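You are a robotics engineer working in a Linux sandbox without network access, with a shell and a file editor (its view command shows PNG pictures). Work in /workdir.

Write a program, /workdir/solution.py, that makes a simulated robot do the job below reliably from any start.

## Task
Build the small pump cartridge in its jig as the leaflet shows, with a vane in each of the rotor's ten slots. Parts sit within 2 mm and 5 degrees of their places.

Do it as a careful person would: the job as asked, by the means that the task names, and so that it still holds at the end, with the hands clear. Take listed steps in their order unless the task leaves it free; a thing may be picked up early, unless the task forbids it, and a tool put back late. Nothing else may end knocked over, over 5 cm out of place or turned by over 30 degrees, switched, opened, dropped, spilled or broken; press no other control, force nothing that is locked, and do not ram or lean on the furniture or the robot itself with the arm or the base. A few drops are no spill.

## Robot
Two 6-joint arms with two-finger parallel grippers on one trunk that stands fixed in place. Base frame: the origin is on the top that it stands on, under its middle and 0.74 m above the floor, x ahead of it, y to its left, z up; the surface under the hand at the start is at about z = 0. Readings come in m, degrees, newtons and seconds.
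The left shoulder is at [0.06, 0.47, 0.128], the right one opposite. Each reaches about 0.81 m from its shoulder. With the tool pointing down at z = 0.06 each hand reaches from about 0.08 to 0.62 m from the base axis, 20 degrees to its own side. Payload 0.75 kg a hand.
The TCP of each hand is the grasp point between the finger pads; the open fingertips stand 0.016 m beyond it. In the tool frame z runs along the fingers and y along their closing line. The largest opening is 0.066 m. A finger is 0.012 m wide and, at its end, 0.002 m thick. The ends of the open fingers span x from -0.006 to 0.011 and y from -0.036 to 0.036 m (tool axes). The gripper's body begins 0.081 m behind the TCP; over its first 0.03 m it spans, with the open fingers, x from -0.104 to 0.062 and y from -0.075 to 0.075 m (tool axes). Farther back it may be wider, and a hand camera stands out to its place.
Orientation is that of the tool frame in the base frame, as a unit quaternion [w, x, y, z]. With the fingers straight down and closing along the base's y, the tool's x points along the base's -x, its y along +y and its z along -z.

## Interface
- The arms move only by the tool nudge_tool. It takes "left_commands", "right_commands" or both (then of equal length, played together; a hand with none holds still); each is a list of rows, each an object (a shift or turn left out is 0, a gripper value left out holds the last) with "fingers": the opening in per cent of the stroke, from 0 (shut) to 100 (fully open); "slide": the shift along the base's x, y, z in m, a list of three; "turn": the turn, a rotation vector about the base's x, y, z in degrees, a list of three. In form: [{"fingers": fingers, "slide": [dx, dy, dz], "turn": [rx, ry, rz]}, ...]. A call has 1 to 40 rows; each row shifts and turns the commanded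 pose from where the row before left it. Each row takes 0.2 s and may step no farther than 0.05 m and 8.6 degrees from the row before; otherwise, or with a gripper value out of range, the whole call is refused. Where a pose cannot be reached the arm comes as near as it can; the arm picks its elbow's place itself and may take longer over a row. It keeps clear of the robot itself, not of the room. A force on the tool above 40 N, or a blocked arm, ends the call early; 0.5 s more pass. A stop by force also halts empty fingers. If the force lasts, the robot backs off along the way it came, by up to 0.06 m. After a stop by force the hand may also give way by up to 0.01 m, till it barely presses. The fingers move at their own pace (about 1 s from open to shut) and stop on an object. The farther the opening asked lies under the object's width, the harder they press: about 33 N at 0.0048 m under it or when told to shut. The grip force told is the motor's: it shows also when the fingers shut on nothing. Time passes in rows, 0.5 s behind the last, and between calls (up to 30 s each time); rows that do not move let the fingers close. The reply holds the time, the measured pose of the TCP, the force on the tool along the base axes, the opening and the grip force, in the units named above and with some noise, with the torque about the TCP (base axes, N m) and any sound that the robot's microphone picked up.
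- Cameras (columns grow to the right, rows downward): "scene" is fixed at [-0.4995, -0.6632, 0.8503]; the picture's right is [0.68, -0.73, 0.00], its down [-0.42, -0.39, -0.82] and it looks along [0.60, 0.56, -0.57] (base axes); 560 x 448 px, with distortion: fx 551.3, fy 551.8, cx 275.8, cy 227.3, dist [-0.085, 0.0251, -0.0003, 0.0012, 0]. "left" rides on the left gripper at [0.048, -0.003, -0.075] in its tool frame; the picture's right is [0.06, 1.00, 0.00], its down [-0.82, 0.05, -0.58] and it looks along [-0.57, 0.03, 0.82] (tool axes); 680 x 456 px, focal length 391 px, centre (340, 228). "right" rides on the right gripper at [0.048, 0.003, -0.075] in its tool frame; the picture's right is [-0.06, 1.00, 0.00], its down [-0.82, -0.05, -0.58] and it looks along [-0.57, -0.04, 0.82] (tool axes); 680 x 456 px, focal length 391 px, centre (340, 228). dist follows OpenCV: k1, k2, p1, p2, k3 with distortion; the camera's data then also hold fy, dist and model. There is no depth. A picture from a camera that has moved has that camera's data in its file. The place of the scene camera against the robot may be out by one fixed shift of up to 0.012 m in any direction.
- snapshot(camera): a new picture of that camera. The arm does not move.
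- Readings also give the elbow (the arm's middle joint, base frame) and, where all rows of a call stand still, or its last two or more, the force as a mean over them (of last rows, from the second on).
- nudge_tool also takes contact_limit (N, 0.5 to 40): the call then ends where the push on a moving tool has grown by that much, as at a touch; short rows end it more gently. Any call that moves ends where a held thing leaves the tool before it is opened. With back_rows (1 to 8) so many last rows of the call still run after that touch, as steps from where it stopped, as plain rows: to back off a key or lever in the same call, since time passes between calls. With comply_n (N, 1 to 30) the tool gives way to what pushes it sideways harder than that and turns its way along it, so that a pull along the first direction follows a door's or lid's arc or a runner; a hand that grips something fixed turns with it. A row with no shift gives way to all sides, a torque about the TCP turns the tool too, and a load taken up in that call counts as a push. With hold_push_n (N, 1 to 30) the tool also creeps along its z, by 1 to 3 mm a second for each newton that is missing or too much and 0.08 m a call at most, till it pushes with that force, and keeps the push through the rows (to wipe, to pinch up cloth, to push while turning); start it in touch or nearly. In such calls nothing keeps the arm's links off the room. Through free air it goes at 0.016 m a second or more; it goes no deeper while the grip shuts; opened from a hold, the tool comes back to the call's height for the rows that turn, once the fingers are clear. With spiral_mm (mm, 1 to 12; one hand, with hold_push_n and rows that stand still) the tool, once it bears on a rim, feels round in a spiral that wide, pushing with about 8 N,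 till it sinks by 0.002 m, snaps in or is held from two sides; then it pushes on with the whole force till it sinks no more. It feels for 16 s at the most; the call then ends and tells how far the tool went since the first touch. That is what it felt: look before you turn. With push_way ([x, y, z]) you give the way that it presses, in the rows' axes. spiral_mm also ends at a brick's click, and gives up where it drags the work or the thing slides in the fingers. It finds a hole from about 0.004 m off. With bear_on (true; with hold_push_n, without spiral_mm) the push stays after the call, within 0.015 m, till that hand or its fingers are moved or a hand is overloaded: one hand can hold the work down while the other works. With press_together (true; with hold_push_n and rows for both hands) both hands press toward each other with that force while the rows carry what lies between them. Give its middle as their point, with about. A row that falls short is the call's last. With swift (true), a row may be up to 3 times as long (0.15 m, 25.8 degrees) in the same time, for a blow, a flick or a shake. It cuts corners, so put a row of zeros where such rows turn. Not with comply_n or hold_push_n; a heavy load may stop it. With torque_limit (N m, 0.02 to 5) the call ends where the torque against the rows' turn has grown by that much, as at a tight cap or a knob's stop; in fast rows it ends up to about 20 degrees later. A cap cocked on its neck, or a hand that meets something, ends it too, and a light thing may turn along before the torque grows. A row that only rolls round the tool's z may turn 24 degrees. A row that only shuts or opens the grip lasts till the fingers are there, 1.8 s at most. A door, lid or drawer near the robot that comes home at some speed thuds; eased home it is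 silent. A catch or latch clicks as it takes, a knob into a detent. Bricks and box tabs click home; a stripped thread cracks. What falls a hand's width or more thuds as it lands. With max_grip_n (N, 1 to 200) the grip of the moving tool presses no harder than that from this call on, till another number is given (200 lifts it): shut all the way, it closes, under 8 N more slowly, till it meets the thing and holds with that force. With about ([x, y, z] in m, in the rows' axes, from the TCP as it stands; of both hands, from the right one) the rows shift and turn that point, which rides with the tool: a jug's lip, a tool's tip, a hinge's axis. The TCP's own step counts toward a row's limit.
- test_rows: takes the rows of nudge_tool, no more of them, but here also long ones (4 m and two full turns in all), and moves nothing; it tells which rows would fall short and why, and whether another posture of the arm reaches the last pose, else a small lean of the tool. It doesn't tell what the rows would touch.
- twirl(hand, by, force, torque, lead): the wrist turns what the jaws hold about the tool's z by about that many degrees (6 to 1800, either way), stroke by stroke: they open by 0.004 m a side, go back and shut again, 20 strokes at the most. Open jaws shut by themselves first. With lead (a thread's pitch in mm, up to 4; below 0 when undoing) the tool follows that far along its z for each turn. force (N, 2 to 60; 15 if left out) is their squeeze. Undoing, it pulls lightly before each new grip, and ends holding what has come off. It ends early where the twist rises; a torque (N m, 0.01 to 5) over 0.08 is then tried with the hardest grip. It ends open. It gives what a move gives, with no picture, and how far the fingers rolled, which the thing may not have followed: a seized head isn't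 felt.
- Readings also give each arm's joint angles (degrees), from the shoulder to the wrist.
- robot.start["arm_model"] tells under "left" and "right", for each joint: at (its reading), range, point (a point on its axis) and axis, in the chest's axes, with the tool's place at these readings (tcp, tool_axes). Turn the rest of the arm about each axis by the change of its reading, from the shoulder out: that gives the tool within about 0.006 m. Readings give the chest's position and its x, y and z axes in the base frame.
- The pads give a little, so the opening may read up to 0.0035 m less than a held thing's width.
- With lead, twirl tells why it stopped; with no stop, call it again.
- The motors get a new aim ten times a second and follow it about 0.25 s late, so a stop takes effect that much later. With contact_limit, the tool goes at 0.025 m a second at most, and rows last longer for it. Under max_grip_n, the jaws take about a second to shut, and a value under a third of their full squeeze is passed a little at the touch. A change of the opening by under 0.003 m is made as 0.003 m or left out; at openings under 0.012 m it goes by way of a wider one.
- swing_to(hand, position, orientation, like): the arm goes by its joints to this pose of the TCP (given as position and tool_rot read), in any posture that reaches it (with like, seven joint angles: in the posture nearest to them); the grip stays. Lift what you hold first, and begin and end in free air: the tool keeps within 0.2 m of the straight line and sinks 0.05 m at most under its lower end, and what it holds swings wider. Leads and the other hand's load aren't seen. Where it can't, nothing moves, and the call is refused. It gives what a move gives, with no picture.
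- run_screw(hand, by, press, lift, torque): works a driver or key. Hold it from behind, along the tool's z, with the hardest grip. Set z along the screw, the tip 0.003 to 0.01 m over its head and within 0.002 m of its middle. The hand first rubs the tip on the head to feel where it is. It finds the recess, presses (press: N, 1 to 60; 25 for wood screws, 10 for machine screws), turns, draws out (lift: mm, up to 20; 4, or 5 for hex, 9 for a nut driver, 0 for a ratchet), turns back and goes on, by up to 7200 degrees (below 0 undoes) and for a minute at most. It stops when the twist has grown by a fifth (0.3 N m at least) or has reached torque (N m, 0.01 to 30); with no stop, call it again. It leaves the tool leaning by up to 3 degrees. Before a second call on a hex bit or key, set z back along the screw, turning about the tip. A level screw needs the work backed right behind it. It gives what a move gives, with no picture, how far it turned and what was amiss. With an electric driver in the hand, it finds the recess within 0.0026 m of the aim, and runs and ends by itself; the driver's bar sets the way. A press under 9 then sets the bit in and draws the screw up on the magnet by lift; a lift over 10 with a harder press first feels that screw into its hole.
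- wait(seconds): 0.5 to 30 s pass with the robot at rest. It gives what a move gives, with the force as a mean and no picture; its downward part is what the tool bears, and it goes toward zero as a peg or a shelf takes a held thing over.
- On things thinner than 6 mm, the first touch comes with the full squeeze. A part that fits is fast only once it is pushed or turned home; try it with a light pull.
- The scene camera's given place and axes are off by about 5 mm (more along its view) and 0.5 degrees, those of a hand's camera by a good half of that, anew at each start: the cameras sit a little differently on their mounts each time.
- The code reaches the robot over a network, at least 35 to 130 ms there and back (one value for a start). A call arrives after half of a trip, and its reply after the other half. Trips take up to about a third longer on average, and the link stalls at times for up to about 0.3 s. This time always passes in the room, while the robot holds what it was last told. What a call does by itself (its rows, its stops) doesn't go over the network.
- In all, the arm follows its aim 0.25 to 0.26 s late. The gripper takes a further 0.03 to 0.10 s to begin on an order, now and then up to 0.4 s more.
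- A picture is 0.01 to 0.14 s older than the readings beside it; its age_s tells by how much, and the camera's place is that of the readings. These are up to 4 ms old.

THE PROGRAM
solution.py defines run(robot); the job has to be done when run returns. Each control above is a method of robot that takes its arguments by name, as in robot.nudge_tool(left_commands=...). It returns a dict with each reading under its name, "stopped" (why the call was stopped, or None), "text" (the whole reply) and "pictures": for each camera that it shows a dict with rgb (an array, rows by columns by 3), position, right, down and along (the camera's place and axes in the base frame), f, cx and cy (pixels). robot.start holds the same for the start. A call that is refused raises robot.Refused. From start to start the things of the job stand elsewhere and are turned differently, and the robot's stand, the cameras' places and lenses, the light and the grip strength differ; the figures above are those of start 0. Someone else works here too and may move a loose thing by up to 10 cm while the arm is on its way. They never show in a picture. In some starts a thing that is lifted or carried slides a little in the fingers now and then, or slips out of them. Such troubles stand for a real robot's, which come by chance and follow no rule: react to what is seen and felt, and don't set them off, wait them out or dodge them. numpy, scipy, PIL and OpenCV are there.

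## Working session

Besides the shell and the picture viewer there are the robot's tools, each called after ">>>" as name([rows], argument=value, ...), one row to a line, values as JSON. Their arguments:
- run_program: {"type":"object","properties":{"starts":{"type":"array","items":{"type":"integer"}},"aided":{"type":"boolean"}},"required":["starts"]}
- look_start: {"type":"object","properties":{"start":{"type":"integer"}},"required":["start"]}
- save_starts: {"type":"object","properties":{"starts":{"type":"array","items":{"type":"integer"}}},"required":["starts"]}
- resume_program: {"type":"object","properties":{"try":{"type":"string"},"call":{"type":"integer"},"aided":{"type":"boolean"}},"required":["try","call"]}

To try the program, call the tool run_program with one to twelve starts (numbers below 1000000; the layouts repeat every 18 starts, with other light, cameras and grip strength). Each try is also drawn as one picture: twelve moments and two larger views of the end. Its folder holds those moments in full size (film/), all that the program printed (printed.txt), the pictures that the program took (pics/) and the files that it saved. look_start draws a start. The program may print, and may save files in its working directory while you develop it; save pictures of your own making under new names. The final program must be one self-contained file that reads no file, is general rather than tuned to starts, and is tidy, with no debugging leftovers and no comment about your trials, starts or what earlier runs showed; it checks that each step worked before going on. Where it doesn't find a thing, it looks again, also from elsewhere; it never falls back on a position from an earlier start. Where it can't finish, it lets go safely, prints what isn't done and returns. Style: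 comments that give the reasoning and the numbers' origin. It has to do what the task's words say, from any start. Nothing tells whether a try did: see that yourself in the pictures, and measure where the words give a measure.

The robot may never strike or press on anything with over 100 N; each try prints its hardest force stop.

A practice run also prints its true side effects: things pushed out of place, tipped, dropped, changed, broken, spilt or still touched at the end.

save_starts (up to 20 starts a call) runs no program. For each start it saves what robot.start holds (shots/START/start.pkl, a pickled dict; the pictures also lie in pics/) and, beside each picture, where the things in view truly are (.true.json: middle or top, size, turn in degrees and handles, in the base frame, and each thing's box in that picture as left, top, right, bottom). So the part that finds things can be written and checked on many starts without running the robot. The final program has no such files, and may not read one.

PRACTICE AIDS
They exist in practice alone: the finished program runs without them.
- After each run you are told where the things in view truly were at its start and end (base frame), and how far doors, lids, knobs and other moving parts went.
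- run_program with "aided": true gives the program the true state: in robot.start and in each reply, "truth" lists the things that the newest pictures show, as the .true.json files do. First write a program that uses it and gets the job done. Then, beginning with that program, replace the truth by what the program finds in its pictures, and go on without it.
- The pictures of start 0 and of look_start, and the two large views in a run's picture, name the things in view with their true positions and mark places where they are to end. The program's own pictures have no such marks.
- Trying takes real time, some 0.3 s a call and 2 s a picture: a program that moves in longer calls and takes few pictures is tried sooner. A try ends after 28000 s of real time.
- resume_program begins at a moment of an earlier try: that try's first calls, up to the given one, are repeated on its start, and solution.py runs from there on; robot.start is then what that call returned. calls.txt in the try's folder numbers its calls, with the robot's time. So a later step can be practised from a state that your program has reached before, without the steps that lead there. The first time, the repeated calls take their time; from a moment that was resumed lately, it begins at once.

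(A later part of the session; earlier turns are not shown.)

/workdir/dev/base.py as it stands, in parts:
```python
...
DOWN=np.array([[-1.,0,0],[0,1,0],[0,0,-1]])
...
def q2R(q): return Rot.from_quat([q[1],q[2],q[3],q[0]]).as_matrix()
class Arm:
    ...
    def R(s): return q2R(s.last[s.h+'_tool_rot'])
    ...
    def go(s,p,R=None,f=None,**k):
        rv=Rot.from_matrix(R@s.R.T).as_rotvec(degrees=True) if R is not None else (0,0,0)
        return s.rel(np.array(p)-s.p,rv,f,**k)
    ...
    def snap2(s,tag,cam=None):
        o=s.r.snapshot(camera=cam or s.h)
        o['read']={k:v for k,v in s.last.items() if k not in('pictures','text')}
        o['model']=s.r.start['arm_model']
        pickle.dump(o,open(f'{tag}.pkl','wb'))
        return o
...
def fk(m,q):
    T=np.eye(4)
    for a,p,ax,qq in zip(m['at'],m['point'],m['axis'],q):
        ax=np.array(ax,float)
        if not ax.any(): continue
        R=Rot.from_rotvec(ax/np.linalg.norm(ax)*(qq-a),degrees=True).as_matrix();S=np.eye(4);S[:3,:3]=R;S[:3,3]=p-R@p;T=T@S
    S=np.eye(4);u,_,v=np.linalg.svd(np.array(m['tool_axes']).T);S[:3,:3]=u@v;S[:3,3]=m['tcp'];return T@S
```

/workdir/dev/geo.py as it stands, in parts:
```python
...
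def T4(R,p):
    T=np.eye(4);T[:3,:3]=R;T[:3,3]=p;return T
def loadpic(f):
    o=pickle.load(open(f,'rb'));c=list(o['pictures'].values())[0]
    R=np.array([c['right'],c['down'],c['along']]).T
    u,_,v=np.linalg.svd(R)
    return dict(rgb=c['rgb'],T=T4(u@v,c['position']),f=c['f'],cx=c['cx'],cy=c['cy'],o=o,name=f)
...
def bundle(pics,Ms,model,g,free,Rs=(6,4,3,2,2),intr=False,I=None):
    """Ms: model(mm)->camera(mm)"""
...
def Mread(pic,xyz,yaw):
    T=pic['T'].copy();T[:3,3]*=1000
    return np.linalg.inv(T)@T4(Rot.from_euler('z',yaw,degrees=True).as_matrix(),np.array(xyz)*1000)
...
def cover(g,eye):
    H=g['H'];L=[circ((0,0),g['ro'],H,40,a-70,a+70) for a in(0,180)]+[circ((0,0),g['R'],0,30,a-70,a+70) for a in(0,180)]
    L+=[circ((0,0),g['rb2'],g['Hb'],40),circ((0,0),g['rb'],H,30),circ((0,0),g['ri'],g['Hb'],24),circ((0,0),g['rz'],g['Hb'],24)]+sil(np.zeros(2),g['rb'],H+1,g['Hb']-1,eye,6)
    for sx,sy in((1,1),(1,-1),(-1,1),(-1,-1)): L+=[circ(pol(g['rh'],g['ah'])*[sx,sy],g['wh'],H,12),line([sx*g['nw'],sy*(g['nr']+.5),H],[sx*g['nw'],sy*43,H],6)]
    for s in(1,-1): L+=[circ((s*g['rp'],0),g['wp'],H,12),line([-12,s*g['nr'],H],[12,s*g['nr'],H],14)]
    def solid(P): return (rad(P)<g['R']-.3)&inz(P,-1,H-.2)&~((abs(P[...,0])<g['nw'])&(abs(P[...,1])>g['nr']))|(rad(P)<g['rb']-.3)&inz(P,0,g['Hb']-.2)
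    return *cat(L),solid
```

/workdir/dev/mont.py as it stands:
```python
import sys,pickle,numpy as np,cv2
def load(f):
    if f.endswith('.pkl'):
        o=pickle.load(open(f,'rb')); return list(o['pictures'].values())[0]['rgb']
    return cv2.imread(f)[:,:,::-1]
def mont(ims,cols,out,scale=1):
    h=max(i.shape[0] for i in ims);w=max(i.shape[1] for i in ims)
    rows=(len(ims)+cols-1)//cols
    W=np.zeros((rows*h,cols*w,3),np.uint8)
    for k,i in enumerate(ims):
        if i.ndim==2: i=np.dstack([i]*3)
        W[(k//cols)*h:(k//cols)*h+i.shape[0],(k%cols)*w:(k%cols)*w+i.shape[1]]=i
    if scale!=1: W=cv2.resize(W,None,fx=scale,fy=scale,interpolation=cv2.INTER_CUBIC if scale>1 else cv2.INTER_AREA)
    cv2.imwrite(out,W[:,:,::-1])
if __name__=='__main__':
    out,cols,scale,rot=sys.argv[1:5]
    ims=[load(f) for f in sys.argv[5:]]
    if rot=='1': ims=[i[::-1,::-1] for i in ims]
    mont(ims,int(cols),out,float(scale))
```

```bash
cd /workdir; cat > dev/e5.py <<'EOF'
def run(robot):
    np.set_printoptions(linewidth=200,suppress=True,precision=1)
    L=Arm(robot,'left');Rr=Arm(robot,'right');m=robot.start['arm_model']['left']
    Rr.go([0.25,-0.35,0.3],DOWN)
    cmd=[L.p,L.R];rng=np.random.default_rng(0)
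    def path(Ps,R=DOWN):
        rows=[]
        for p in Ps:
            rv=Rot.from_matrix(R@cmd[1].T).as_rotvec(degrees=True)
            rows.append({'slide':list(map(float,p-cmd[0])),'turn':list(map(float,rv))});cmd[:]=[p,R]
        L.rows(rows);return (L.p-cmd[0])*1000
    P=np.array([0.27,0.05,0.115]);Z=np.array([0,0,1e-3]);X=np.array([1e-3,0,0]);Y=np.array([0,1e-3,0])
    path(list(np.linspace(L.p,P,8)))
    def test(name,f,n=8,jit=1.):
        E=np.array([path(f(P+np.r_[rng.normal(size=2)*1e-3*jit,0])) for k in range(n)])
        print(name,'mean',E.mean(0),'std',E.std(0).round(2).tolist(),E[:,0],E[:,1],E[:,2])
    test('same',lambda p:[p+20*Z,p+20*Z,p+10*Z,p,p],jit=0)
    test('fast',lambda p:[p+20*Z,p+20*Z,p+10*Z,p,p])
    test('slow',lambda p:[p+20*Z,p+20*Z]+[p+k*Z for k in range(18,-1,-2)]+[p])
    S=np.array([.89,.45,0])*1e-3
    test('bias',lambda p:[p+20*Z+8*S,p+20*Z+8*S,p+10*Z+4*S,p,p])
    test('biasslow',lambda p:[p+20*Z+8*S]*2+[p+k*(Z+.4*S) for k in range(18,-1,-2)]+[p])
    U=np.array([.45,-.89,0])*1e-3
    test('dither',lambda p:[p+(-1)**k*(12-k)/12*(14*Z+6*S+3*U) for k in range(13)]+[p])
    test('dither2',lambda p:[p+(-1)**(k//2)*(12-k//2)/12*(12*Z+5*S+3*U) for k in range(26)])
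    for k in range(10):
        print('still',path([cmd[0]]),L.last['left_force'],L.last['left_joint angles'])
    for k in range(6):
        print('tiny',path([cmd[0]+rng.normal(size=3)*1e-5]),L.last['left_force'],L.last['left_joint angles'])
    for k in range(3):
        L.last=robot.wait(seconds=5);print('wait',(L.p-cmd[0])*1000,L.last['left_force'])
    for k in range(14):
        path([cmd[0]+rng.normal(size=3)*[2e-3,2e-3,3e-3]]*2);L.snap2(f't{k}')
EOF
cat dev/base.py dev/e5.py > solution.py
```

```text
(no output)
```

>>> run_program(starts=[0])

```text
start 0: the program ran to its end; ended at 208 s after 105 calls; force stops 0; side effects: none; picture: runs/006_start0/film.png
truly, at the start (base frame, m): slotted rotor middle [0.333, 0.179, 0.017], turned 109.0 degrees; small cam ring middle [0.122, 0.123, 0.017], turned 135.0 degrees; inlet cover middle [0.39, 0.047, 0.014], turned 22.0 degrees; small vane middle [0.156, -0.067, 0.021], turned 19.0 degrees; small vane middle [0.166, -0.096, 0.021], turned 19.0 degrees; small vane middle [0.175, -0.124, 0.021], turned 19.0 degrees; small vane middle [0.185, -0.152, 0.021], turned 19.0 degrees; small vane middle [0.195, -0.181, 0.021], turned 19.0 degrees; small vane middle [0.192, -0.055, 0.021], turned 19.0 degrees; small vane middle [0.201, -0.083, 0.021], turned 19.0 degrees; small vane middle [0.211, -0.112, 0.021], turned 19.0 degrees; small vane middle [0.221, -0.14, 0.021], turned 19.0 degrees; small vane middle [0.231, -0.168, 0.021], turned 19.0 degrees; outlet plate middle [0.27, 0.05, 0.041], turned -90.0 degrees; leaflet middle [0.573, 0.087, 0.133], turned -91.0 degrees; vane block middle [0.193, -0.118, 0.008], turned -71.0 degrees
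truly, at the end (base frame, m): slotted rotor middle [0.333, 0.179, 0.017], turned 109.0 degrees; small cam ring middle [0.122, 0.123, 0.017], turned 135.0 degrees; inlet cover middle [0.39, 0.047, 0.014], turned 22.0 degrees; small vane middle [0.156, -0.067, 0.021], turned 19.0 degrees; small vane middle [0.166, -0.096, 0.021], turned 19.0 degrees; small vane middle [0.175, -0.124, 0.021], turned 19.0 degrees; small vane middle [0.185, -0.152, 0.021], turned 19.0 degrees; small vane middle [0.195, -0.181, 0.021], turned 19.0 degrees; small vane middle [0.192, -0.055, 0.021], turned 19.0 degrees; small vane middle [0.201, -0.083, 0.021], turned 19.0 degrees; small vane middle [0.211, -0.112, 0.021], turned 19.0 degrees; small vane middle [0.221, -0.14, 0.021], turned 19.0 degrees; small vane middle [0.231, -0.168, 0.021], turned 19.0 degrees; outlet plate middle [0.27, 0.05, 0.041], turned -90.0 degrees; vane block middle [0.193, -0.118, 0.008], turned -71.0 degrees; leaflet middle [0.573, 0.087, 0.133], turned -91.0 degrees
 0.2 -0.3  0.1 -0.6  0.7 -0.6  0.   0.7] [5.6 5.2 5.1 6.3 3.5 5.9 4.  2.5]
fast mean [-0.2  0.7  3.4] std [0.63, 0.59, 0.88] [ 0.2 -1.1 -0.8  0.3 -1.   0.5  0.3  0.2] [0.6 0.4 0.2 0.4 0.9 2.1 0.3 0.3] [3.5 1.9 2.3 3.6 4.4 3.1 4.6 3.8]
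slow mean [-0.3  0.5  3.1] std [0.41, 0.48, 1.25] [-0.7 -0.6  0.3 -1.   0.1 -0.1  0.  -0.4] [-0.1  0.   0.5  0.7  1.3 -0.1  0.7  0.9] [3.5 3.5 3.3 1.8 1.1 4.8 4.7 2.1]
bias mean [0.8 0.8 3.3] std [0.26, 0.53, 1.38] [0.4 0.8 1.  0.9 1.1 0.7 1.  0.4] [0.7 0.2 0.8 0.7 1.1 0.1 1.3 1.8] [3.9 5.7 1.4 1.4 2.5 4.1 4.1 3.4]
biasslow mean [ 1.1 -0.4  3. ] std [0.48, 1.0, 1.99] [0.9 0.2 0.7 0.9 1.7 1.5 1.5 1.6] [ 1.   0.8  0.4  0.  -0.6 -1.5 -1.5 -1.6] [3.5 2.3 5.5 1.1 4.9 5.6 0.8 0.6]
dither mean [-0.4 -1.2 -0.7] std [0.66, 0.61, 1.97] [-0.1  0.7 -0.7 -0.6 -1.1 -1.1  0.5 -0.8] [-0.3 -2.  -0.8 -1.7 -1.6 -0.9 -1.8 -0.5] [ 0.3  2.4 -2.  -1.2 -2.6 -2.9  2.2 -2. ]
dither2 mean [-0.6 -1.2 -0.2] std [0.36, 0.69, 1.81] [-1.2 -0.2 -1.  -0.3 -0.7 -0.9 -0.1 -0.5] [-1.9 -1.  -1.8 -2.  -0.3 -0.  -0.9 -1.3] [ 1.8  1.9 -0.5  1.4 -0.1 -3.3 -2.5 -0.6]
still [-0.5 -1.3 -0.7] [0.4, -1.3, 0.7] [63.7, 24.3, 0.0, 77.8, -0.2, 78.2, 63.7]
still [-0.5 -1.3 -0.7] [0.7, -2.3, 0.8] [63.7, 24.3, 0.0, 77.8, -0.2, 78.2, 63.7]
still [-0.5 -1.3 -0.7] [1.5, -1.6, 0.6] [63.7, 24.3, 0.0, 77.8, -0.2, 78.2, 63.7]
still [-0.5 -1.2 -0.7] [0.8, -0.1, 0.9] [63.7, 24.3, 0.0, 77.8, -0.2, 78.2, 63.7]
still [-0.6 -1.2 -0.8] [0.1, -1.7, -0.1] [63.7, 24.3, 0.0, 77.8, -0.2, 78.2, 63.7]
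still [-0.6 -1.2 -0.8] [0.8, -1.6, 0.1] [63.7, 24.3, 0.0, 77.8, -0.2, 78.2, 63.7]
still [-0.6 -1.2 -0.8] [0.6, -1.4, 0.9] [63.7, 24.3, 0.0, 77.8, -0.2, 78.2, 63.7]
still [-0.6 -1.2 -0.8] [1.4, -0.7, 0.0] [63.7, 24.3, 0.0, 77.8, -0.2, 78.2, 63.7]
still [-0.6 -1.2 -0.8] [1.1, -1.8, -0.4] [63.7, 24.3, 0.0, 77.8, -0.2, 78.1, 63.7]
still [-0.6 -1.2 -0.8] [1.6, -2.4, -0.3] [63.7, 24.3, 0.0, 77.8, -0.2, 78.1, 63.7]
tiny [-0.6 -1.2 -0.9] [0.8, -1.8, 0.8] [63.7, 24.3, 0.0, 77.8, -0.2, 78.1, 63.7]
tiny [-0.6 -1.2 -0.9] [1.6, -1.6, 0.0] [63.7, 24.3, 0.0, 77.8, -0.2, 78.1, 63.7]
tiny [-0.7 -1.2 -0.9] [0.7, -0.8, 1.3] [63.7, 24.3, 0.0, 77.8, -0.2, 78.1, 63.7]
tiny [-0.7 -1.2 -0.9] [0.5, -0.7, 0.7] [63.7, 24.3, 0.0, 77.8, -0.2, 78.1, 63.7]
tiny [-0.7 -1.1 -0.9] [-0.1, -0.2, 0.5] [63.7, 24.3, 0.0, 77.9, -0.2, 78.1, 63.7]
tiny [-0.7 -1.1 -0.9] [0.5, -0.7, 0.0] [63.7, 24.3, 0.0, 77.9, -0.2, 78.1, 63.7]
wait [-0.7 -1.1 -0.9] [0.4, -0.8, 0.7]
wait [-0.8 -1.1 -0.9] [-0.2, -0.1, 0.1]
wait [-0.8 -1.1 -0.9] [0.6, -0.6, 1.2]
```

```bash
cd /workdir/dev; head -1 ../runs/006_start0/printed.txt; cat > s2.py <<'EOF'
from geo import *
np.set_printoptions(linewidth=200,suppress=True,precision=2)
g=pickle.load(open('plate.pkl','rb'))[0];g['zpin']=71
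for k in range(14):
    p=loadpic(f'../runs/006_start0/t{k}.pkl');p0=p['T'].copy();p['T'][:3,:3]=Rot.from_rotvec([-2,-1.9,-1.2],degrees=True).as_matrix()@p['T'][:3,:3];p['T'][:3,3]+=[-.005,-.003,-.0055]
    M=Mread(p,[.27,.05,0],0)
    M,_,e,_=bundle([p],[M],plate,g,[],Rs=(6,4,3,2,2));Tc=np.linalg.inv(M[0]);Tr=p0
    tip=np.array([0,-22,105,1.]);Tr=Tr.copy();Tr[:3,3]*=1000
    print(round(e,2),(Tr@tip)[:3],(Tc@tip)[:3]+[270,50,0]-(Tr@tip)[:3],Rot.from_matrix(Tc[:3,:3]@Tr[:3,:3].T).as_rotvec(degrees=True),np.array(p['o']['read']['left_position'])*1000-(Tr@[2,3,88.8,1])[:3])
EOF
python3 s2.py
```

```text
same mean [-0.2  0.   4.8] std [0.26, 0.48, 1.22] [-0.3 -0.1 -0.3 -0.1 -0.6  0.3 -0.1 -0.5] [ 0.2 -0.3  0.1 -0.6  0.7 -0.6  0.   0.7] [5.6 5.2 5.1 6.3 3.5 5.9 4.  2.5]
0.13 [262.51  48.36  90.7 ] [-1.62 -6.62 -4.15] [-1.87 -2.01 -1.21] [-5.38 -2.1  -4.36]
0.13 [262.07  49.54  91.52] [-1.7  -6.68 -4.23] [-1.86 -1.99 -1.21] [-5.41 -2.22 -4.36]
0.13 [266.32  50.08  89.05] [-1.53 -6.59 -4.15] [-1.85 -2.03 -1.23] [-5.24 -2.32 -4.21]
0.12 [268.12  50.84  89.04] [-1.71 -6.52 -4.18] [-1.81 -2.05 -1.2 ] [-5.55 -2.07 -4.4 ]
0.13 [268.41  51.01  89.04] [-1.59 -6.48 -4.19] [-1.81 -2.02 -1.23] [-5.44 -2.03 -4.3 ]
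0.12 [269.35  49.7   91.7 ] [-1.78 -6.66 -4.19] [-1.82 -2.05 -1.24] [-5.54 -2.39 -4.36]
0.14 [269.11  50.41  90.45] [-2.05 -6.4  -4.1 ] [-1.83 -2.03 -1.18] [-5.85 -2.1  -4.11]
0.12 [268.95  50.2   90.36] [-1.97 -6.49 -4.13] [-1.82 -2.01 -1.21] [-5.78 -2.12 -4.12]
0.12 [267.48  48.76  90.27] [-1.57 -6.71 -4.15] [-1.86 -2.04 -1.19] [-5.4  -2.18 -4.43]
0.12 [268.48  46.58  85.17] [-1.8  -6.78 -4.01] [-1.85 -2.03 -1.22] [-5.4  -2.41 -4.23]
0.13 [268.52  46.24  83.35] [-1.72 -6.8  -4.19] [-1.83 -2.02 -1.23] [-5.26 -2.32 -4.41]
0.14 [268.58  45.85  82.77] [-1.59 -6.76 -4.19] [-1.84 -2.03 -1.22] [-5.2  -2.2  -4.73]
0.12 [268.69  45.27  85.47] [-1.41 -6.78 -4.05] [-1.84 -2.02 -1.22] [-5.2  -2.2  -4.14]
0.13 [269.69  45.32  85.48] [-1.78 -6.61 -3.98] [-1.86 -2.03 -1.19] [-5.6  -2.07 -4.14]
```

```bash
cd /workdir; cat > dev/e6.py <<'EOF'
def run(robot):
    np.set_printoptions(linewidth=200,suppress=True,precision=1)
    L=Arm(robot,'left');Rr=Arm(robot,'right');m=robot.start['arm_model']['left']
    Rr.go([0.25,-0.35,0.3],DOWN)
    cmd=[L.p,L.R];rng=np.random.default_rng(0)
    def path(Ps,R=DOWN,**k):
        rows=[]
        for p in Ps:
            rv=Rot.from_matrix(R@cmd[1].T).as_rotvec(degrees=True)
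            rows.append({'slide':list(map(float,p-cmd[0])),'turn':list(map(float,rv))});cmd[:]=[p,R]
        L.rows(rows,**k);return (L.p-cmd[0])*1000
    P=np.array([0.27,0.05,0.115]);Z=np.array([0,0,1e-3]);X=np.array([1e-3,0,0]);Y=np.array([0,1e-3,0])
    path(list(np.linspace(L.p,P,8)));path([P+3*Z]*10)
    out=open('out.txt','w')
    for s in(.05,.15,.4,1.):
        for k in range(10):
            path([cmd[0]+(1 if k%4 in(0,3) else -1)*s*Z]*6)
            print(s,(cmd[0]-P)*1e3,(L.p-P)*1e3,L.last['left_force'],L.last['left_wrist_torque'],L.last['left_joint angles'],file=out)
    for k in range(16):
        path([cmd[0]+(k+1)*-.05*Z for k in range(20)])
        print('ramp',(cmd[0]-P)*1e3,(L.p-cmd[0])*1e3,L.last['left_force'],file=out)
    for k in range(8):
        path([cmd[0]+15*Z]*2+[cmd[0]+8*Z])
        e=path([cmd[0]-8*Z],contact_limit=20)
        print('cl',L.last['time_s'],e,L.last['left_force'],file=out)
EOF
cat dev/base.py dev/e6.py > solution.py
```

```text
(no output)
```

>>> run_program(starts=[0])

```text
start 0: the program ran to its end; ended at 167 s after 75 calls; force stops 0; side effects: none; picture: runs/007_start0/film.png
truly, at the start (base frame, m): slotted rotor middle [0.333, 0.179, 0.017], turned 109.0 degrees; small cam ring middle [0.122, 0.123, 0.017], turned 135.0 degrees; inlet cover middle [0.39, 0.047, 0.014], turned 22.0 degrees; small vane middle [0.156, -0.067, 0.021], turned 19.0 degrees; small vane middle [0.166, -0.096, 0.021], turned 19.0 degrees; small vane middle [0.175, -0.124, 0.021], turned 19.0 degrees; small vane middle [0.185, -0.152, 0.021], turned 19.0 degrees; small vane middle [0.195, -0.181, 0.021], turned 19.0 degrees; small vane middle [0.192, -0.055, 0.021], turned 19.0 degrees; small vane middle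 [0.201, -0.083, 0.021], turned 19.0 degrees; small vane middle [0.211, -0.112, 0.021], turned 19.0 degrees; small vane middle [0.221, -0.14, 0.021], turned 19.0 degrees; small vane middle [0.231, -0.168, 0.021], turned 19.0 degrees; outlet plate middle [0.27, 0.05, 0.041], turned -90.0 degrees; leaflet middle [0.573, 0.087, 0.133], turned -91.0 degrees; vane block middle [0.193, -0.118, 0.008], turned -71.0 degrees
truly, at the end (base frame, m): slotted rotor middle [0.333, 0.179, 0.017], turned 109.0 degrees; small cam ring middle [0.122, 0.123, 0.017], turned 135.0 degrees; inlet cover middle [0.39, 0.047, 0.014], turned 22.0 degrees; small vane middle [0.156, -0.067, 0.021], turned 19.0 degrees; small vane middle [0.166, -0.096, 0.021], turned 19.0 degrees; small vane middle [0.175, -0.124, 0.021], turned 19.0 degrees; small vane middle [0.185, -0.152, 0.021], turned 19.0 degrees; small vane middle [0.195, -0.181, 0.021], turned 19.0 degrees; small vane middle [0.192, -0.055, 0.021], turned 19.0 degrees; small vane middle [0.201, -0.083, 0.021], turned 19.0 degrees; small vane middle [0.211, -0.112, 0.021], turned 19.0 degrees; small vane middle [0.221, -0.14, 0.021], turned 19.0 degrees; small vane middle [0.231, -0.168, 0.021], turned 19.0 degrees; outlet plate middle [0.27, 0.05, 0.041], turned -90.0 degrees; vane block middle [0.193, -0.118, 0.008], turned -71.0 degrees; leaflet middle [0.573, 0.087, 0.133], turned -91.0 degrees
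```

```bash
cd /workdir; cat runs/007_start0/out.txt | tr -s ' '
```

```text
0.05 [0. 0. 3.] [-0.8 1.2 5.1] [-1.4, 2.5, 0.3] [-0.19, -0.01, -0.01] [63.6, 23.3, 0.0, 78.3, -0.2, 78.1, 63.7]
0.05 [0. 0. 3.] [-0.9 1.3 5. ] [-3.7, 5.4, -1.4] [-0.23, -0.06, 0.0] [63.6, 23.3, 0.0, 78.3, -0.2, 78.2, 63.7]
0.05 [0. 0. 3.] [-0.9 1.2 5. ] [-2.5, 4.4, -1.6] [-0.19, -0.07, 0.0] [63.6, 23.3, 0.0, 78.3, -0.2, 78.2, 63.7]
0.05 [0. 0. 3.] [-0.9 1.2 4.9] [-2.4, 4.1, -1.1] [-0.19, -0.05, 0.03] [63.6, 23.3, 0.0, 78.3, -0.2, 78.2, 63.7]
0.05 [0. 0. 3.] [-0.9 1.1 4.9] [-1.9, 4.3, -1.6] [-0.19, -0.05, 0.02] [63.6, 23.3, 0.0, 78.2, -0.2, 78.2, 63.7]
0.05 [0. 0. 3.] [-0.9 1.1 4.8] [-3.1, 4.0, -0.5] [-0.18, -0.03, -0.02] [63.6, 23.4, 0.0, 78.2, -0.2, 78.3, 63.7]
0.05 [0. 0. 3.] [-1. 1. 4.6] [-1.1, 3.8, 0.3] [-0.18, -0.04, -0.02] [63.6, 23.4, 0.0, 78.2, -0.2, 78.3, 63.7]
0.05 [0. 0. 3.] [-1. 1. 4.6] [-2.0, 2.8, -0.2] [-0.14, -0.02, 0.03] [63.6, 23.4, 0.0, 78.2, -0.3, 78.3, 63.7]
0.05 [0. 0. 3.] [-1. 0.9 4.5] [-1.9, 2.3, 0.5] [-0.12, -0.06, -0.01] [63.6, 23.4, 0.0, 78.2, -0.3, 78.3, 63.7]
0.05 [0. 0. 3.] [-1. 0.9 4.4] [-2.0, 2.8, -0.1] [-0.13, -0.03, -0.02] [63.6, 23.4, 0.0, 78.2, -0.3, 78.3, 63.7]
0.15 [0. 0. 3.1] [-1. 0.9 4.3] [-1.7, 2.2, 0.2] [-0.14, -0.02, -0.03] [63.6, 23.5, 0.0, 78.1, -0.3, 78.3, 63.7]
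0.15 [0. 0. 3.] [-1. 0.9 4.2] [-0.4, 2.4, -0.2] [-0.1, -0.02, -0.02] [63.6, 23.5, 0.0, 78.1, -0.3, 78.3, 63.7]
0.15 [0. 0. 2.9] [-1. 0.9 4.2] [-0.9, 1.4, -0.8] [-0.13, -0.06, 0.02] [63.6, 23.5, 0.0, 78.1, -0.3, 78.3, 63.7]
0.15 [0. 0. 3.] [-1. 1. 4.1] [-0.4, 2.0, -0.4] [-0.11, -0.03, -0.03] [63.6, 23.5, 0.0, 78.1, -0.3, 78.3, 63.7]
0.15 [0. 0. 3.1] [-0.9 0.9 4. ] [-0.1, 0.7, -0.7] [-0.05, -0.05, -0.02] [63.6, 23.5, 0.0, 78.1, -0.3, 78.4, 63.7]
0.15 [0. 0. 3.] [-0.9 0.9 3.9] [-1.4, 1.2, -0.2] [-0.07, 0.01, -0.07] [63.6, 23.5, 0.0, 78.1, -0.3, 78.4, 63.7]
0.15 [0. 0. 2.9] [-0.9 0.9 3.9] [-1.2, 2.6, 0.0] [-0.08, 0.0, 0.01] [63.6, 23.5, 0.0, 78.1, -0.3, 78.4, 63.7]
0.15 [0. 0. 3.] [-0.9 0.9 3.8] [-0.7, 1.6, 1.0] [-0.07, -0.02, 0.03] [63.6, 23.5, 0.0, 78.1, -0.3, 78.4, 63.7]
0.15 [0. 0. 3.1] [-0.9 0.9 3.7] [-1.0, 1.1, 0.5] [-0.06, 0.0, 0.01] [63.6, 23.6, 0.0, 78.1, -0.3, 78.4, 63.7]
0.15 [0. 0. 3.] [-0.9 0.9 3.7] [-0.7, 1.1, 0.9] [-0.04, 0.0, -0.04] [63.6, 23.6, 0.0, 78.1, -0.3, 78.4, 63.7]
0.4 [0. 0. 3.4] [-0.9 0.9 3.7] [-0.7, 2.8, -0.8] [-0.18, -0.08, 0.0] [63.6, 23.6, 0.0, 78.1, -0.3, 78.4, 63.7]
0.4 [0. 0. 3.] [-1. 0.9 3.7] [-0.7, 2.3, -0.2] [-0.12, -0.08, -0.02] [63.6, 23.6, 0.0, 78.1, -0.3, 78.4, 63.7]
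0.4 [0. 0. 2.6] [-1. 0.9 3.6] [-0.2, -1.4, 1.5] [0.06, 0.05, -0.01] [63.6, 23.6, 0.0, 78.1, -0.3, 78.4, 63.7]
0.4 [0. 0. 3.] [-1.1 1.2 3.5] [0.3, -1.1, 0.7] [0.03, 0.05, -0.02] [63.6, 23.6, 0.0, 78.1, -0.3, 78.4, 63.7]
0.4 [0. 0. 3.4] [-1. 1.1 3.6] [-1.7, 3.7, -1.2] [-0.14, -0.08, -0.01] [63.6, 23.6, 0.0, 78.1, -0.3, 78.4, 63.7]
0.4 [0. 0. 3.] [-0.9 1. 3.6] [-1.9, 2.5, -0.8] [-0.16, -0.06, 0.0] [63.6, 23.6, 0.0, 78.1, -0.3, 78.4, 63.7]
0.4 [0. 0. 2.6] [-0.9 1. 3.7] [-1.7, 2.9, -0.7] [-0.16, -0.04, 0.04] [63.6, 23.6, 0.0, 78.0, -0.3, 78.4, 63.7]
0.4 [0. 0. 3.] [-0.8 1. 3.6] [-0.2, 0.3, 0.0] [-0.08, -0.03, -0.01] [63.6, 23.6, 0.0, 78.0, -0.3, 78.5, 63.7]
0.4 [0. 0. 3.4] [-0.8 1.1 3.6] [0.0, 0.1, 0.0] [-0.08, 0.0, -0.01] [63.6, 23.6, 0.0, 78.0, -0.3, 78.5, 63.7]
0.4 [0. 0. 3.] [-0.8 1.1 3.5] [-0.8, 0.4, -0.3] [-0.06, -0.04, -0.01] [63.6, 23.6, 0.0, 78.0, -0.3, 78.5, 63.7]
1.0 [0. 0. 4.] [-0.8 1.2 3.5] [-0.9, 1.1, -1.1] [-0.17, -0.07, 0.0] [63.6, 23.6, 0.0, 78.0, -0.3, 78.5, 63.7]
1.0 [0. 0. 3.] [-0.8 1.2 3.5] [0.6, 0.5, 0.5] [-0.01, 0.0, -0.02] [63.6, 23.6, 0.0, 78.0, -0.3, 78.5, 63.7]
1.0 [0. 0. 2.] [-0.8 1.2 3.4] [0.6, 0.2, 1.3] [0.15, 0.07, 0.01] [63.6, 23.6, 0.0, 78.1, -0.3, 78.5, 63.7]
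1.0 [0. 0. 3.] [-0.9 1.3 3.3] [0.7, -1.0, 0.8] [0.04, 0.05, 0.02] [63.6, 23.7, 0.0, 78.1, -0.3, 78.5, 63.7]
1.0 [0. 0. 4.] [-0.9 1.3 3.2] [0.5, -0.8, -0.6] [-0.12, -0.09, -0.01] [63.6, 23.7, 0.0, 78.1, -0.3, 78.5, 63.7]
1.0 [0. 0. 3.] [-0.9 1.4 3.2] [0.1, -0.1, 0.4] [0.02, 0.02, -0.02] [63.6, 23.7, 0.0, 78.1, -0.3, 78.5, 63.7]
1.0 [0. 0. 2.] [-0.9 1.4 3. ] [1.2, -2.6, 1.6] [0.17, 0.11, 0.01] [63.6, 23.7, 0.0, 78.1, -0.3, 78.5, 63.8]
1.0 [0. 0. 3.] [-0.9 1.4 3. ] [1.0, -2.8, 0.6] [0.1, 0.02, -0.04] [63.6, 23.7, 0.0, 78.1, -0.3, 78.4, 63.8]
1.0 [0. 0. 4.] [-0.9 1.5 3. ] [-0.5, -0.1, 0.0] [-0.06, -0.01, 0.03] [63.6, 23.7, 0.0, 78.1, -0.3, 78.4, 63.7]
1.0 [0. 0. 3.] [-0.9 1.6 2.9] [-0.1, -2.5, 1.7] [0.11, 0.04, 0.0] [63.6, 23.6, 0.0, 78.2, -0.3, 78.4, 63.8]
ramp [0. 0. 2.] [-0.9 1.5 0.8] [-1.6, 2.2, -0.3]
ramp [0. 0. 1.] [-0.8 1.3 1.5] [-0.7, -1.0, 0.4]
ramp [0. 0. 0.] [-0.8 1.6 2.2] [0.8, -1.4, 2.1]
ramp [ 0. 0. -1.] [-0.6 1.1 2.6] [0.5, -1.6, 2.7]
ramp [ 0. 0. -2.] [-0.7 1.3 3.1] [0.5, -0.7, 1.1]
ramp [ 0. 0. -3.] [-0.6 1.1 3.3] [1.7, -2.3, 2.3]
ramp [ 0. 0. -4.] [-0.7 1. 3.8] [1.7, -2.1, 2.1]
ramp [ 0. 0. -5.] [-0.6 1.3 4.2] [0.6, -0.6, 1.9]
ramp [ 0. 0. -6.] [-0.7 1.6 4.7] [0.8, -1.3, 1.8]
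ramp [ 0. 0. -7.] [-0.6 1.2 4.9] [0.2, -0.1, 2.2]
ramp [ 0. 0. -8.] [-0.9 1.6 4.3] [0.9, -1.3, 1.3]
ramp [ 0. 0. -9.] [-0.9 1.7 4.6] [1.8, -0.8, 1.6]
ramp [ 0. 0. -10.] [-0.6 1.2 4.9] [1.2, -2.5, 2.3]
ramp [ 0. 0. -11.] [-0.7 1.5 5.3] [0.9, -0.7, 1.8]
ramp [ 0. 0. -12.] [-0.9 1.4 5.6] [1.9, -0.7, 1.3]
ramp [ 0. 0. -13.] [-0.6 1.3 6. ] [0.1, -0.4, 1.7]
cl 152.3 [-1. 1.6 5.2] [1.9, -3.7, 2.5]
cl 154.3 [-0.3 0.2 7.6] [2.4, -2.5, 3.0]
cl 156.3 [-0.5 1.3 6.4] [1.9, -3.6, 2.5]
cl 158.4 [0. 0. 7.8] [0.9, -2.3, 3.6]
cl 160.4 [0. 0. 7.9] [0.4, -2.3, 3.5]
cl 162.4 [ 0.1 -0.2 7.9] [0.3, -2.9, 4.1]
cl 164.5 [-0.4 0.4 8. ] [1.3, -3.5, 3.0]
cl 166.5 [-0.4 0.9 6.3] [1.8, -3.1, 2.7]
```

```bash
cd /workdir/dev; cat > s3.py <<'EOF'
from geo import *
from base import fk,q2R
np.set_printoptions(linewidth=200,suppress=True,precision=2)
def nominal(h):
    s=1 if h=='left' else -1
    al=np.array([-.5738,.0345*s,.8183]);ri=np.array([.06*s,.9982,0]);al/=np.linalg.norm(al);ri-=al*(ri@al);ri/=np.linalg.norm(ri)
    return T4(np.array([ri,np.cross(al,ri),al]).T,[47.6,-2.9*s,-75.3 if s>0 else -76.1])
XF=pickle.load(open('finger.pkl','rb'))[1]
g,names,Ms=pickle.load(open('plate.pkl','rb'))
A=[0,1,3,4,5,6]
for st in(0,17):
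    D=[]
    for n,M in zip(names,Ms):
        if f'start{st}/' in n:
            o=pickle.load(open(n,'rb'));M=M.copy();M=M@T4(np.eye(3),[0,0,-26]);M[:3,3]*=.9926;M=M@T4(np.eye(3),[0,0,0]);D.append((o,T4(np.eye(3),[270,50,30])@np.linalg.inv(M)))
    m=D[0][0]['model']['left']
    def pred(o,x):
        r=o['read'];q=np.array(r['left_joint angles']);T=fk(m,q);q2=q.copy();q2[A]+=x[:6];S=fk(m,q2)
        Tr=T4(S[:3,:3]@T[:3,:3].T@q2R(r['left_tool_rot']),(np.array(r['left_position'])+S[:3,3]-T[:3,3])*1000+x[12:15])
        N=nominal('left');return Tr@T4(N[:3,:3]@Rot.from_rotvec(x[6:9],degrees=True).as_matrix(),N[:3,3]+x[9:12])
    def res(x):
        out=[]
        for o,Tc in D:
            P=pred(o,x);tip=[0,-22,150,1];out.append(np.r_[((Tc-P)@tip)[:3],Rot.from_matrix(Tc[:3,:3]@P[:3,:3].T).as_rotvec(degrees=True)*3])
        return np.array(out)
    r=least_squares(lambda x:np.r_[res(x).ravel(),x[:6]*.05,(x[6:12]-XF[(st,'left')])*[1,1,1,.1,.1,.1],x[12:]*.03],np.zeros(15))
    print(r.x[:6],r.x[6:12],XF[(st,'left')],r.x[12:]);print(res(r.x))
    print([np.array(o['read']['left_position'])*1000-(fk(m,o['read']['left_joint angles'])[:3,3]*1000+[0,0,128]) for o,_ in D[:4]])
EOF
python3 s3.py
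```

```text
[ 0.57 -0.48  0.05 -0.72 -1.95 -0.43] [-0.36 -0.17 -0.01 -0.96  0.45  1.87] [-0.24  0.    0.12 -0.37  0.36  0.42] [-4.2   0.76 47.64]
[[ 0.25 -0.21  0.22 -0.17 -0.07 -0.27]
 [-0.32  0.43 -0.66  0.16  0.32  0.35]
 [ 0.   -0.02  0.   -0.05 -0.11 -0.  ]
 [ 0.06  0.   -0.07 -0.04  0.24 -0.12]
 [-0.15  0.11 -0.37  0.42 -0.27  0.01]
 [ 0.03 -0.08  0.02 -0.37  0.49 -0.32]
 [ 0.1  -0.06  0.41 -0.15 -0.14 -0.  ]
 [-0.   -0.1   0.37 -0.17  0.31  0.38]
 [ 0.03 -0.08  0.12  0.11  0.16 -0.07]]
[array([ 0.06,  0.25, -0.26]), array([0.06, 0.17, 0.  ]), array([ 0.15, -0.13, -0.15]), array([0.26, 0.04, 0.07])]
[-0.61 -0.42 -0.1   2.03 -1.23 -0.32] [-0.15  0.15  0.02 -1.76 -0.31  1.55] [-0.02  0.29  0.11 -1.28 -0.43 -0.1 ] [-3.67  0.67 47.85]
[[-0.01  0.15  0.07 -0.08 -0.37 -0.2 ]
 [-0.26  0.15 -0.38  0.04  0.21  0.22]
 [ 0.22 -0.01 -0.07 -0.11 -0.18  0.15]
 [-0.    0.06 -0.12  0.07  0.22 -0.1 ]
 [-0.12  0.   -0.    0.12 -0.13 -0.02]
 [-0.08 -0.02 -0.16  0.01  0.24  0.05]
 [ 0.05 -0.11  0.28 -0.13 -0.06  0.03]
 [ 0.2  -0.08  0.18  0.01  0.43 -0.05]
 [-0.01 -0.15  0.25 -0.06  0.15 -0.11]]
[array([-0.34, -0.32, -0.01]), array([-0.09,  0.1 , -0.02]), array([-0.33,  0.12, -0.01]), array([-0.17,  0.38,  0.26])]
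```

```bash
cd /workdir
mkdir -p src; cat > src/a_head.py <<'EOF'
"""Builds the small pump cartridge: rotor, cam ring, ten vanes, inlet cover.

Lengths are in mm and angles in degrees; poses are 4x4 matrices in the base frame.
"""
from collections import namedtuple

import cv2
import numpy as np
from scipy.spatial.transform import Rotation

UP = np.array([0.0, 0.0, 1.0])


class Trouble(Exception):
    """A step that could not be done."""


# ---------------------------------------------------------------- poses

def rot(vector):
    """Rotation matrix of a rotation vector in degrees."""
    return cv2.Rodrigues(np.radians(np.asarray(vector, float)))[0]


def rotvec(matrix):
    return Rotation.from_matrix(matrix[:3, :3]).as_rotvec(degrees=True)


def pose(place=(0, 0, 0), axes=None):
    T = np.eye(4)
    T[:3, 3] = place
    if axes is not None:
        T[:3, :3] = axes
    return T


def level(place, yaw):
    """An upright pose."""
    return pose(place, rot(UP * yaw))


def inv(T):
    return pose(-T[:3, :3].T @ T[:3, 3], T[:3, :3].T)


def apply(T, points):
    return np.asarray(points, float) @ T[:3, :3].T + T[:3, 3]


def nudged(T, twist):
    """T shifted by twist[:3] and turned about its own origin by twist[3:], along the outer axes."""
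    return pose(T[:3, 3] + twist[:3], rot(twist[3:]) @ T[:3, :3])


def twist_to(T, goal):
    """The twist with which nudged() takes T to goal."""
    return np.r_[goal[:3, 3] - T[:3, 3], rotvec(goal[:3, :3] @ T[:3, :3].T)]


def raised(T, height):
    return pose(T[:3, 3] + UP * height, T[:3, :3])


def yaw_of(T):
    return np.degrees(np.arctan2(T[1, 0] - T[0, 1], T[0, 0] + T[1, 1]))


def tilt_of(T):
    return np.degrees(np.arccos(np.clip(T[2, 2], -1, 1)))


def wrap(angle, period=360.0):
    return (angle + period / 2) % period - period / 2


def polar(radius, angle, z=0.0):
    return np.array([radius * np.cos(np.radians(angle)), radius * np.sin(np.radians(angle)), z])


def bearing(vector):
    return np.degrees(np.arctan2(vector[1], vector[0]))


def norm(vector):
    return float(np.linalg.norm(vector))


def unit(vectors):
    return vectors / np.maximum(np.linalg.norm(vectors, axis=-1, keepdims=True), 1e-9)


def pointing_down(yaw, lean=0.0):
    """Tool axes with the fingers down. The camera then looks along the bearing yaw;
    a positive lean swings the fingertips back under it, so that it looks more steeply."""
    return rot(UP * yaw) @ rot([0, 180 + lean, 0])


EOF
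cat > dev/e7.py <<'EOF'
import pickle
JOINTS=[0,1,3,4,5,6]
class Kin:
    def __init__(s,m):
        s.at=np.array(m['at'])[JOINTS];s.points=np.array(m['point'])[JOINTS]*1000+[0,0,128];s.axes=unit(np.array(m['axis'])[JOINTS])
        s.tool=pose(np.array(m['tcp'])*1000+[0,0,128],Rotation.from_matrix(np.array(m['tool_axes']).T).as_matrix())
    def forward(s,q):
        T=np.eye(4);P=[];A=[]
        for p,a,d in zip(s.points,s.axes,q-s.at):
            P.append(apply(T,p));A.append(T[:3,:3]@a);R=rot(a*d);T=T@pose(p-R@p,R)
        T=T@s.tool;P=np.array(P);A=np.array(A)
        return T,np.vstack([np.radians(np.cross(A,T[:3,3]-P)).T,A.T])
class A2:
    def __init__(s,robot,h):
        s.r=robot;s.h=h;s.k=Kin(robot.start['arm_model'][h]);s.take(robot.start);s.play=np.zeros(6);s.D=np.array([.2,.6,.35,.2,.25,.25])
    def take(s,r):
        w,x,y,z=r[s.h+'_tool_rot'];s.T=pose(np.array(r[s.h+'_position'])*1000,Rotation.from_quat([x,y,z,w]).as_matrix());s.q=np.array(r[s.h+'_joint angles'])[JOINTS];s.J=s.k.forward(s.q)[1]
    def send(s,tw,n=None,still=1):
        n=n or int(max(1,np.ceil(norm(tw[:3])/40),np.ceil(norm(tw[3:])/8)));T0=s.T
        s.take(s.r.nudge_tool(**{s.h+'_commands':[{'slide':(tw[:3]/n/1000).tolist(),'turn':(tw[3:]/n).tolist()}]*n+[{}]*still}))
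        s.play=np.clip(s.play+np.linalg.solve(s.J,tw-twist_to(T0,s.T)),-s.D,s.D)
    def step(s,G,mode,kap=.7):
        e=twist_to(s.T,G)
        if norm(e[3:])<.6: e[3:]=0
        dq=np.linalg.solve(s.J,e)
        if mode.startswith('wrist') and norm(e[:2])<1.5:
            dq=np.linalg.solve(s.J,np.r_[0,0,e[2] if abs(e[2])>.7 else 0,0,0,0]);dq[3:5]+=np.linalg.solve(s.J[:2,3:5],e[:2])
        if mode.endswith('play'):
            eff=abs(dq)*np.maximum(np.linalg.norm(s.J[:3],axis=0),1);sg=np.sign(dq)
            dq=dq+sg*np.maximum(s.D*kap-sg*s.play,0)*np.clip(eff/.3,0,1)
        s.send(s.J@dq)
def run(robot):
    np.set_printoptions(linewidth=200,suppress=True,precision=1)
    L=A2(robot,'left');R=A2(robot,'right');R.send(twist_to(R.T,pose([250,-350,300],pointing_down(0))))
    rng=np.random.default_rng(0);out={}
    for mode in('plain','play','wrist','wristplay'):
        for k in range(8):
            G=pose([270+rng.normal()*20,[50,150][k%2]+rng.normal()*20,115],pointing_down(rng.uniform(-40,40)))
            L.send(twist_to(L.T,raised(G,20)+pose(np.r_[rng.normal(size=2)*3,0])-np.eye(4)));L.send(twist_to(L.T,G));E=[twist_to(G,L.T)]
            for i in range(7): L.step(G,mode);E.append(twist_to(G,L.T))
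            for i in range(5): G=raised(G,-1);L.step(G,mode);E.append(twist_to(G,L.T))
            out.setdefault(mode,[]).append(E)
    pickle.dump(out,open('out.pkl','wb'))
EOF
cat src/a_head.py dev/e7.py > solution.py
```

```text
(no output)
```

>>> run_program(starts=[0])

```text
start 0: the program ran to its end; ended at 457 s after 449 calls; force stops 0; side effects: none; picture: runs/008_start0/film.png
truly, at the start (base frame, m): slotted rotor middle [0.333, 0.179, 0.017], turned 109.0 degrees; small cam ring middle [0.122, 0.123, 0.017], turned 135.0 degrees; inlet cover middle [0.39, 0.047, 0.014], turned 22.0 degrees; small vane middle [0.156, -0.067, 0.021], turned 19.0 degrees; small vane middle [0.166, -0.096, 0.021], turned 19.0 degrees; small vane middle [0.175, -0.124, 0.021], turned 19.0 degrees; small vane middle [0.185, -0.152, 0.021], turned 19.0 degrees; small vane middle [0.195, -0.181, 0.021], turned 19.0 degrees; small vane middle [0.192, -0.055, 0.021], turned 19.0 degrees; small vane middle [0.201, -0.083, 0.021], turned 19.0 degrees; small vane middle [0.211, -0.112, 0.021], turned 19.0 degrees; small vane middle [0.221, -0.14, 0.021], turned 19.0 degrees; small vane middle [0.231, -0.168, 0.021], turned 19.0 degrees; outlet plate middle [0.27, 0.05, 0.041], turned -90.0 degrees; leaflet middle [0.573, 0.087, 0.133], turned -91.0 degrees; vane block middle [0.193, -0.118, 0.008], turned -71.0 degrees
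truly, at the end (base frame, m): slotted rotor middle [0.333, 0.179, 0.017], turned 109.0 degrees; small cam ring middle [0.122, 0.123, 0.017], turned 135.0 degrees; inlet cover middle [0.39, 0.047, 0.014], turned 22.0 degrees; small vane middle [0.156, -0.067, 0.021], turned 19.0 degrees; small vane middle [0.166, -0.096, 0.021], turned 19.0 degrees; small vane middle [0.175, -0.124, 0.021], turned 19.0 degrees; small vane middle [0.185, -0.152, 0.021], turned 19.0 degrees; small vane middle [0.195, -0.181, 0.021], turned 19.0 degrees; small vane middle [0.192, -0.055, 0.021], turned 19.0 degrees; small vane middle [0.201, -0.083, 0.021], turned 19.0 degrees; small vane middle [0.211, -0.112, 0.021], turned 19.0 degrees; small vane middle [0.221, -0.14, 0.021], turned 19.0 degrees; small vane middle [0.231, -0.168, 0.021], turned 19.0 degrees; outlet plate middle [0.27, 0.05, 0.041], turned -90.0 degrees; vane block middle [0.193, -0.118, 0.008], turned -71.0 degrees; leaflet middle [0.573, 0.087, 0.133], turned -91.0 degrees
```

```bash
cd /workdir; python3 -c "
import pickle,numpy as np
np.set_printoptions(linewidth=200,suppress=True,precision=2)
o=pickle.load(open('runs/008_start0/out.pkl','rb'))
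for m,E in o.items():
    E=np.array(E);l=np.linalg.norm(E[:,:,:2],axis=2)
    print(m,'\n lat',l.mean(0),'\n max',l.max(0),'\n z  ',abs(E[:,:,2]).mean(0),'\n rot',np.linalg.norm(E[:,:,3:],axis=2).mean(0))
"
```

```text
plain 
 lat [1.79 1.14 1.   0.98 0.79 0.58 0.55 0.64 0.5  0.53 0.6  0.43 0.79] 
 max [3.12 2.43 1.9  2.51 1.69 1.02 1.46 1.95 1.45 1.25 1.5  0.7  2.39] 
 z   [2.93 1.61 2.08 1.24 0.75 0.75 0.85 0.81 1.08 0.82 0.72 0.76 0.84] 
 rot [0.46 0.42 0.34 0.4  0.41 0.42 0.46 0.38 0.36 0.34 0.31 0.33 0.37]
play 
 lat [1.91 1.15 0.82 1.28 1.08 0.92 0.94 0.85 1.1  1.03 0.69 0.59 0.57] 
 max [2.8  2.53 1.2  2.5  2.16 2.57 1.85 1.12 1.52 1.8  1.28 1.58 0.98] 
 z   [4.1  1.69 2.82 1.84 1.1  1.05 0.54 0.76 1.04 0.73 0.56 0.92 0.75] 
 rot [0.52 0.38 0.62 0.67 0.45 0.47 0.38 0.29 0.39 0.35 0.3  0.37 0.42]
wrist 
 lat [2.01 1.35 1.   0.93 1.   1.26 1.08 0.96 0.89 0.63 1.43 0.99 0.75] 
 max [2.68 2.35 1.67 1.53 1.9  2.98 2.1  1.95 1.56 1.58 3.56 2.15 1.62] 
 z   [3.84 1.77 1.45 1.36 1.49 1.31 1.09 1.34 1.29 0.96 1.2  0.85 1.14] 
 rot [0.5  0.48 0.4  0.49 0.5  0.64 0.49 0.39 0.42 0.42 0.58 0.49 0.48]
wristplay 
 lat [2.17 0.74 0.74 0.5  0.72 0.94 0.74 0.68 0.8  0.79 0.72 0.56 0.58] 
 max [3.08 1.34 2.21 0.73 1.63 1.42 1.12 1.39 1.41 2.06 1.9  1.34 1.24] 
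 z   [4.78 1.81 1.44 0.86 0.88 0.51 0.47 0.38 0.68 0.55 0.46 0.68 0.59] 
 rot [0.36 0.38 0.51 0.48 0.46 0.42 0.66 0.64 0.75 0.65 0.77 0.83 0.86]
```

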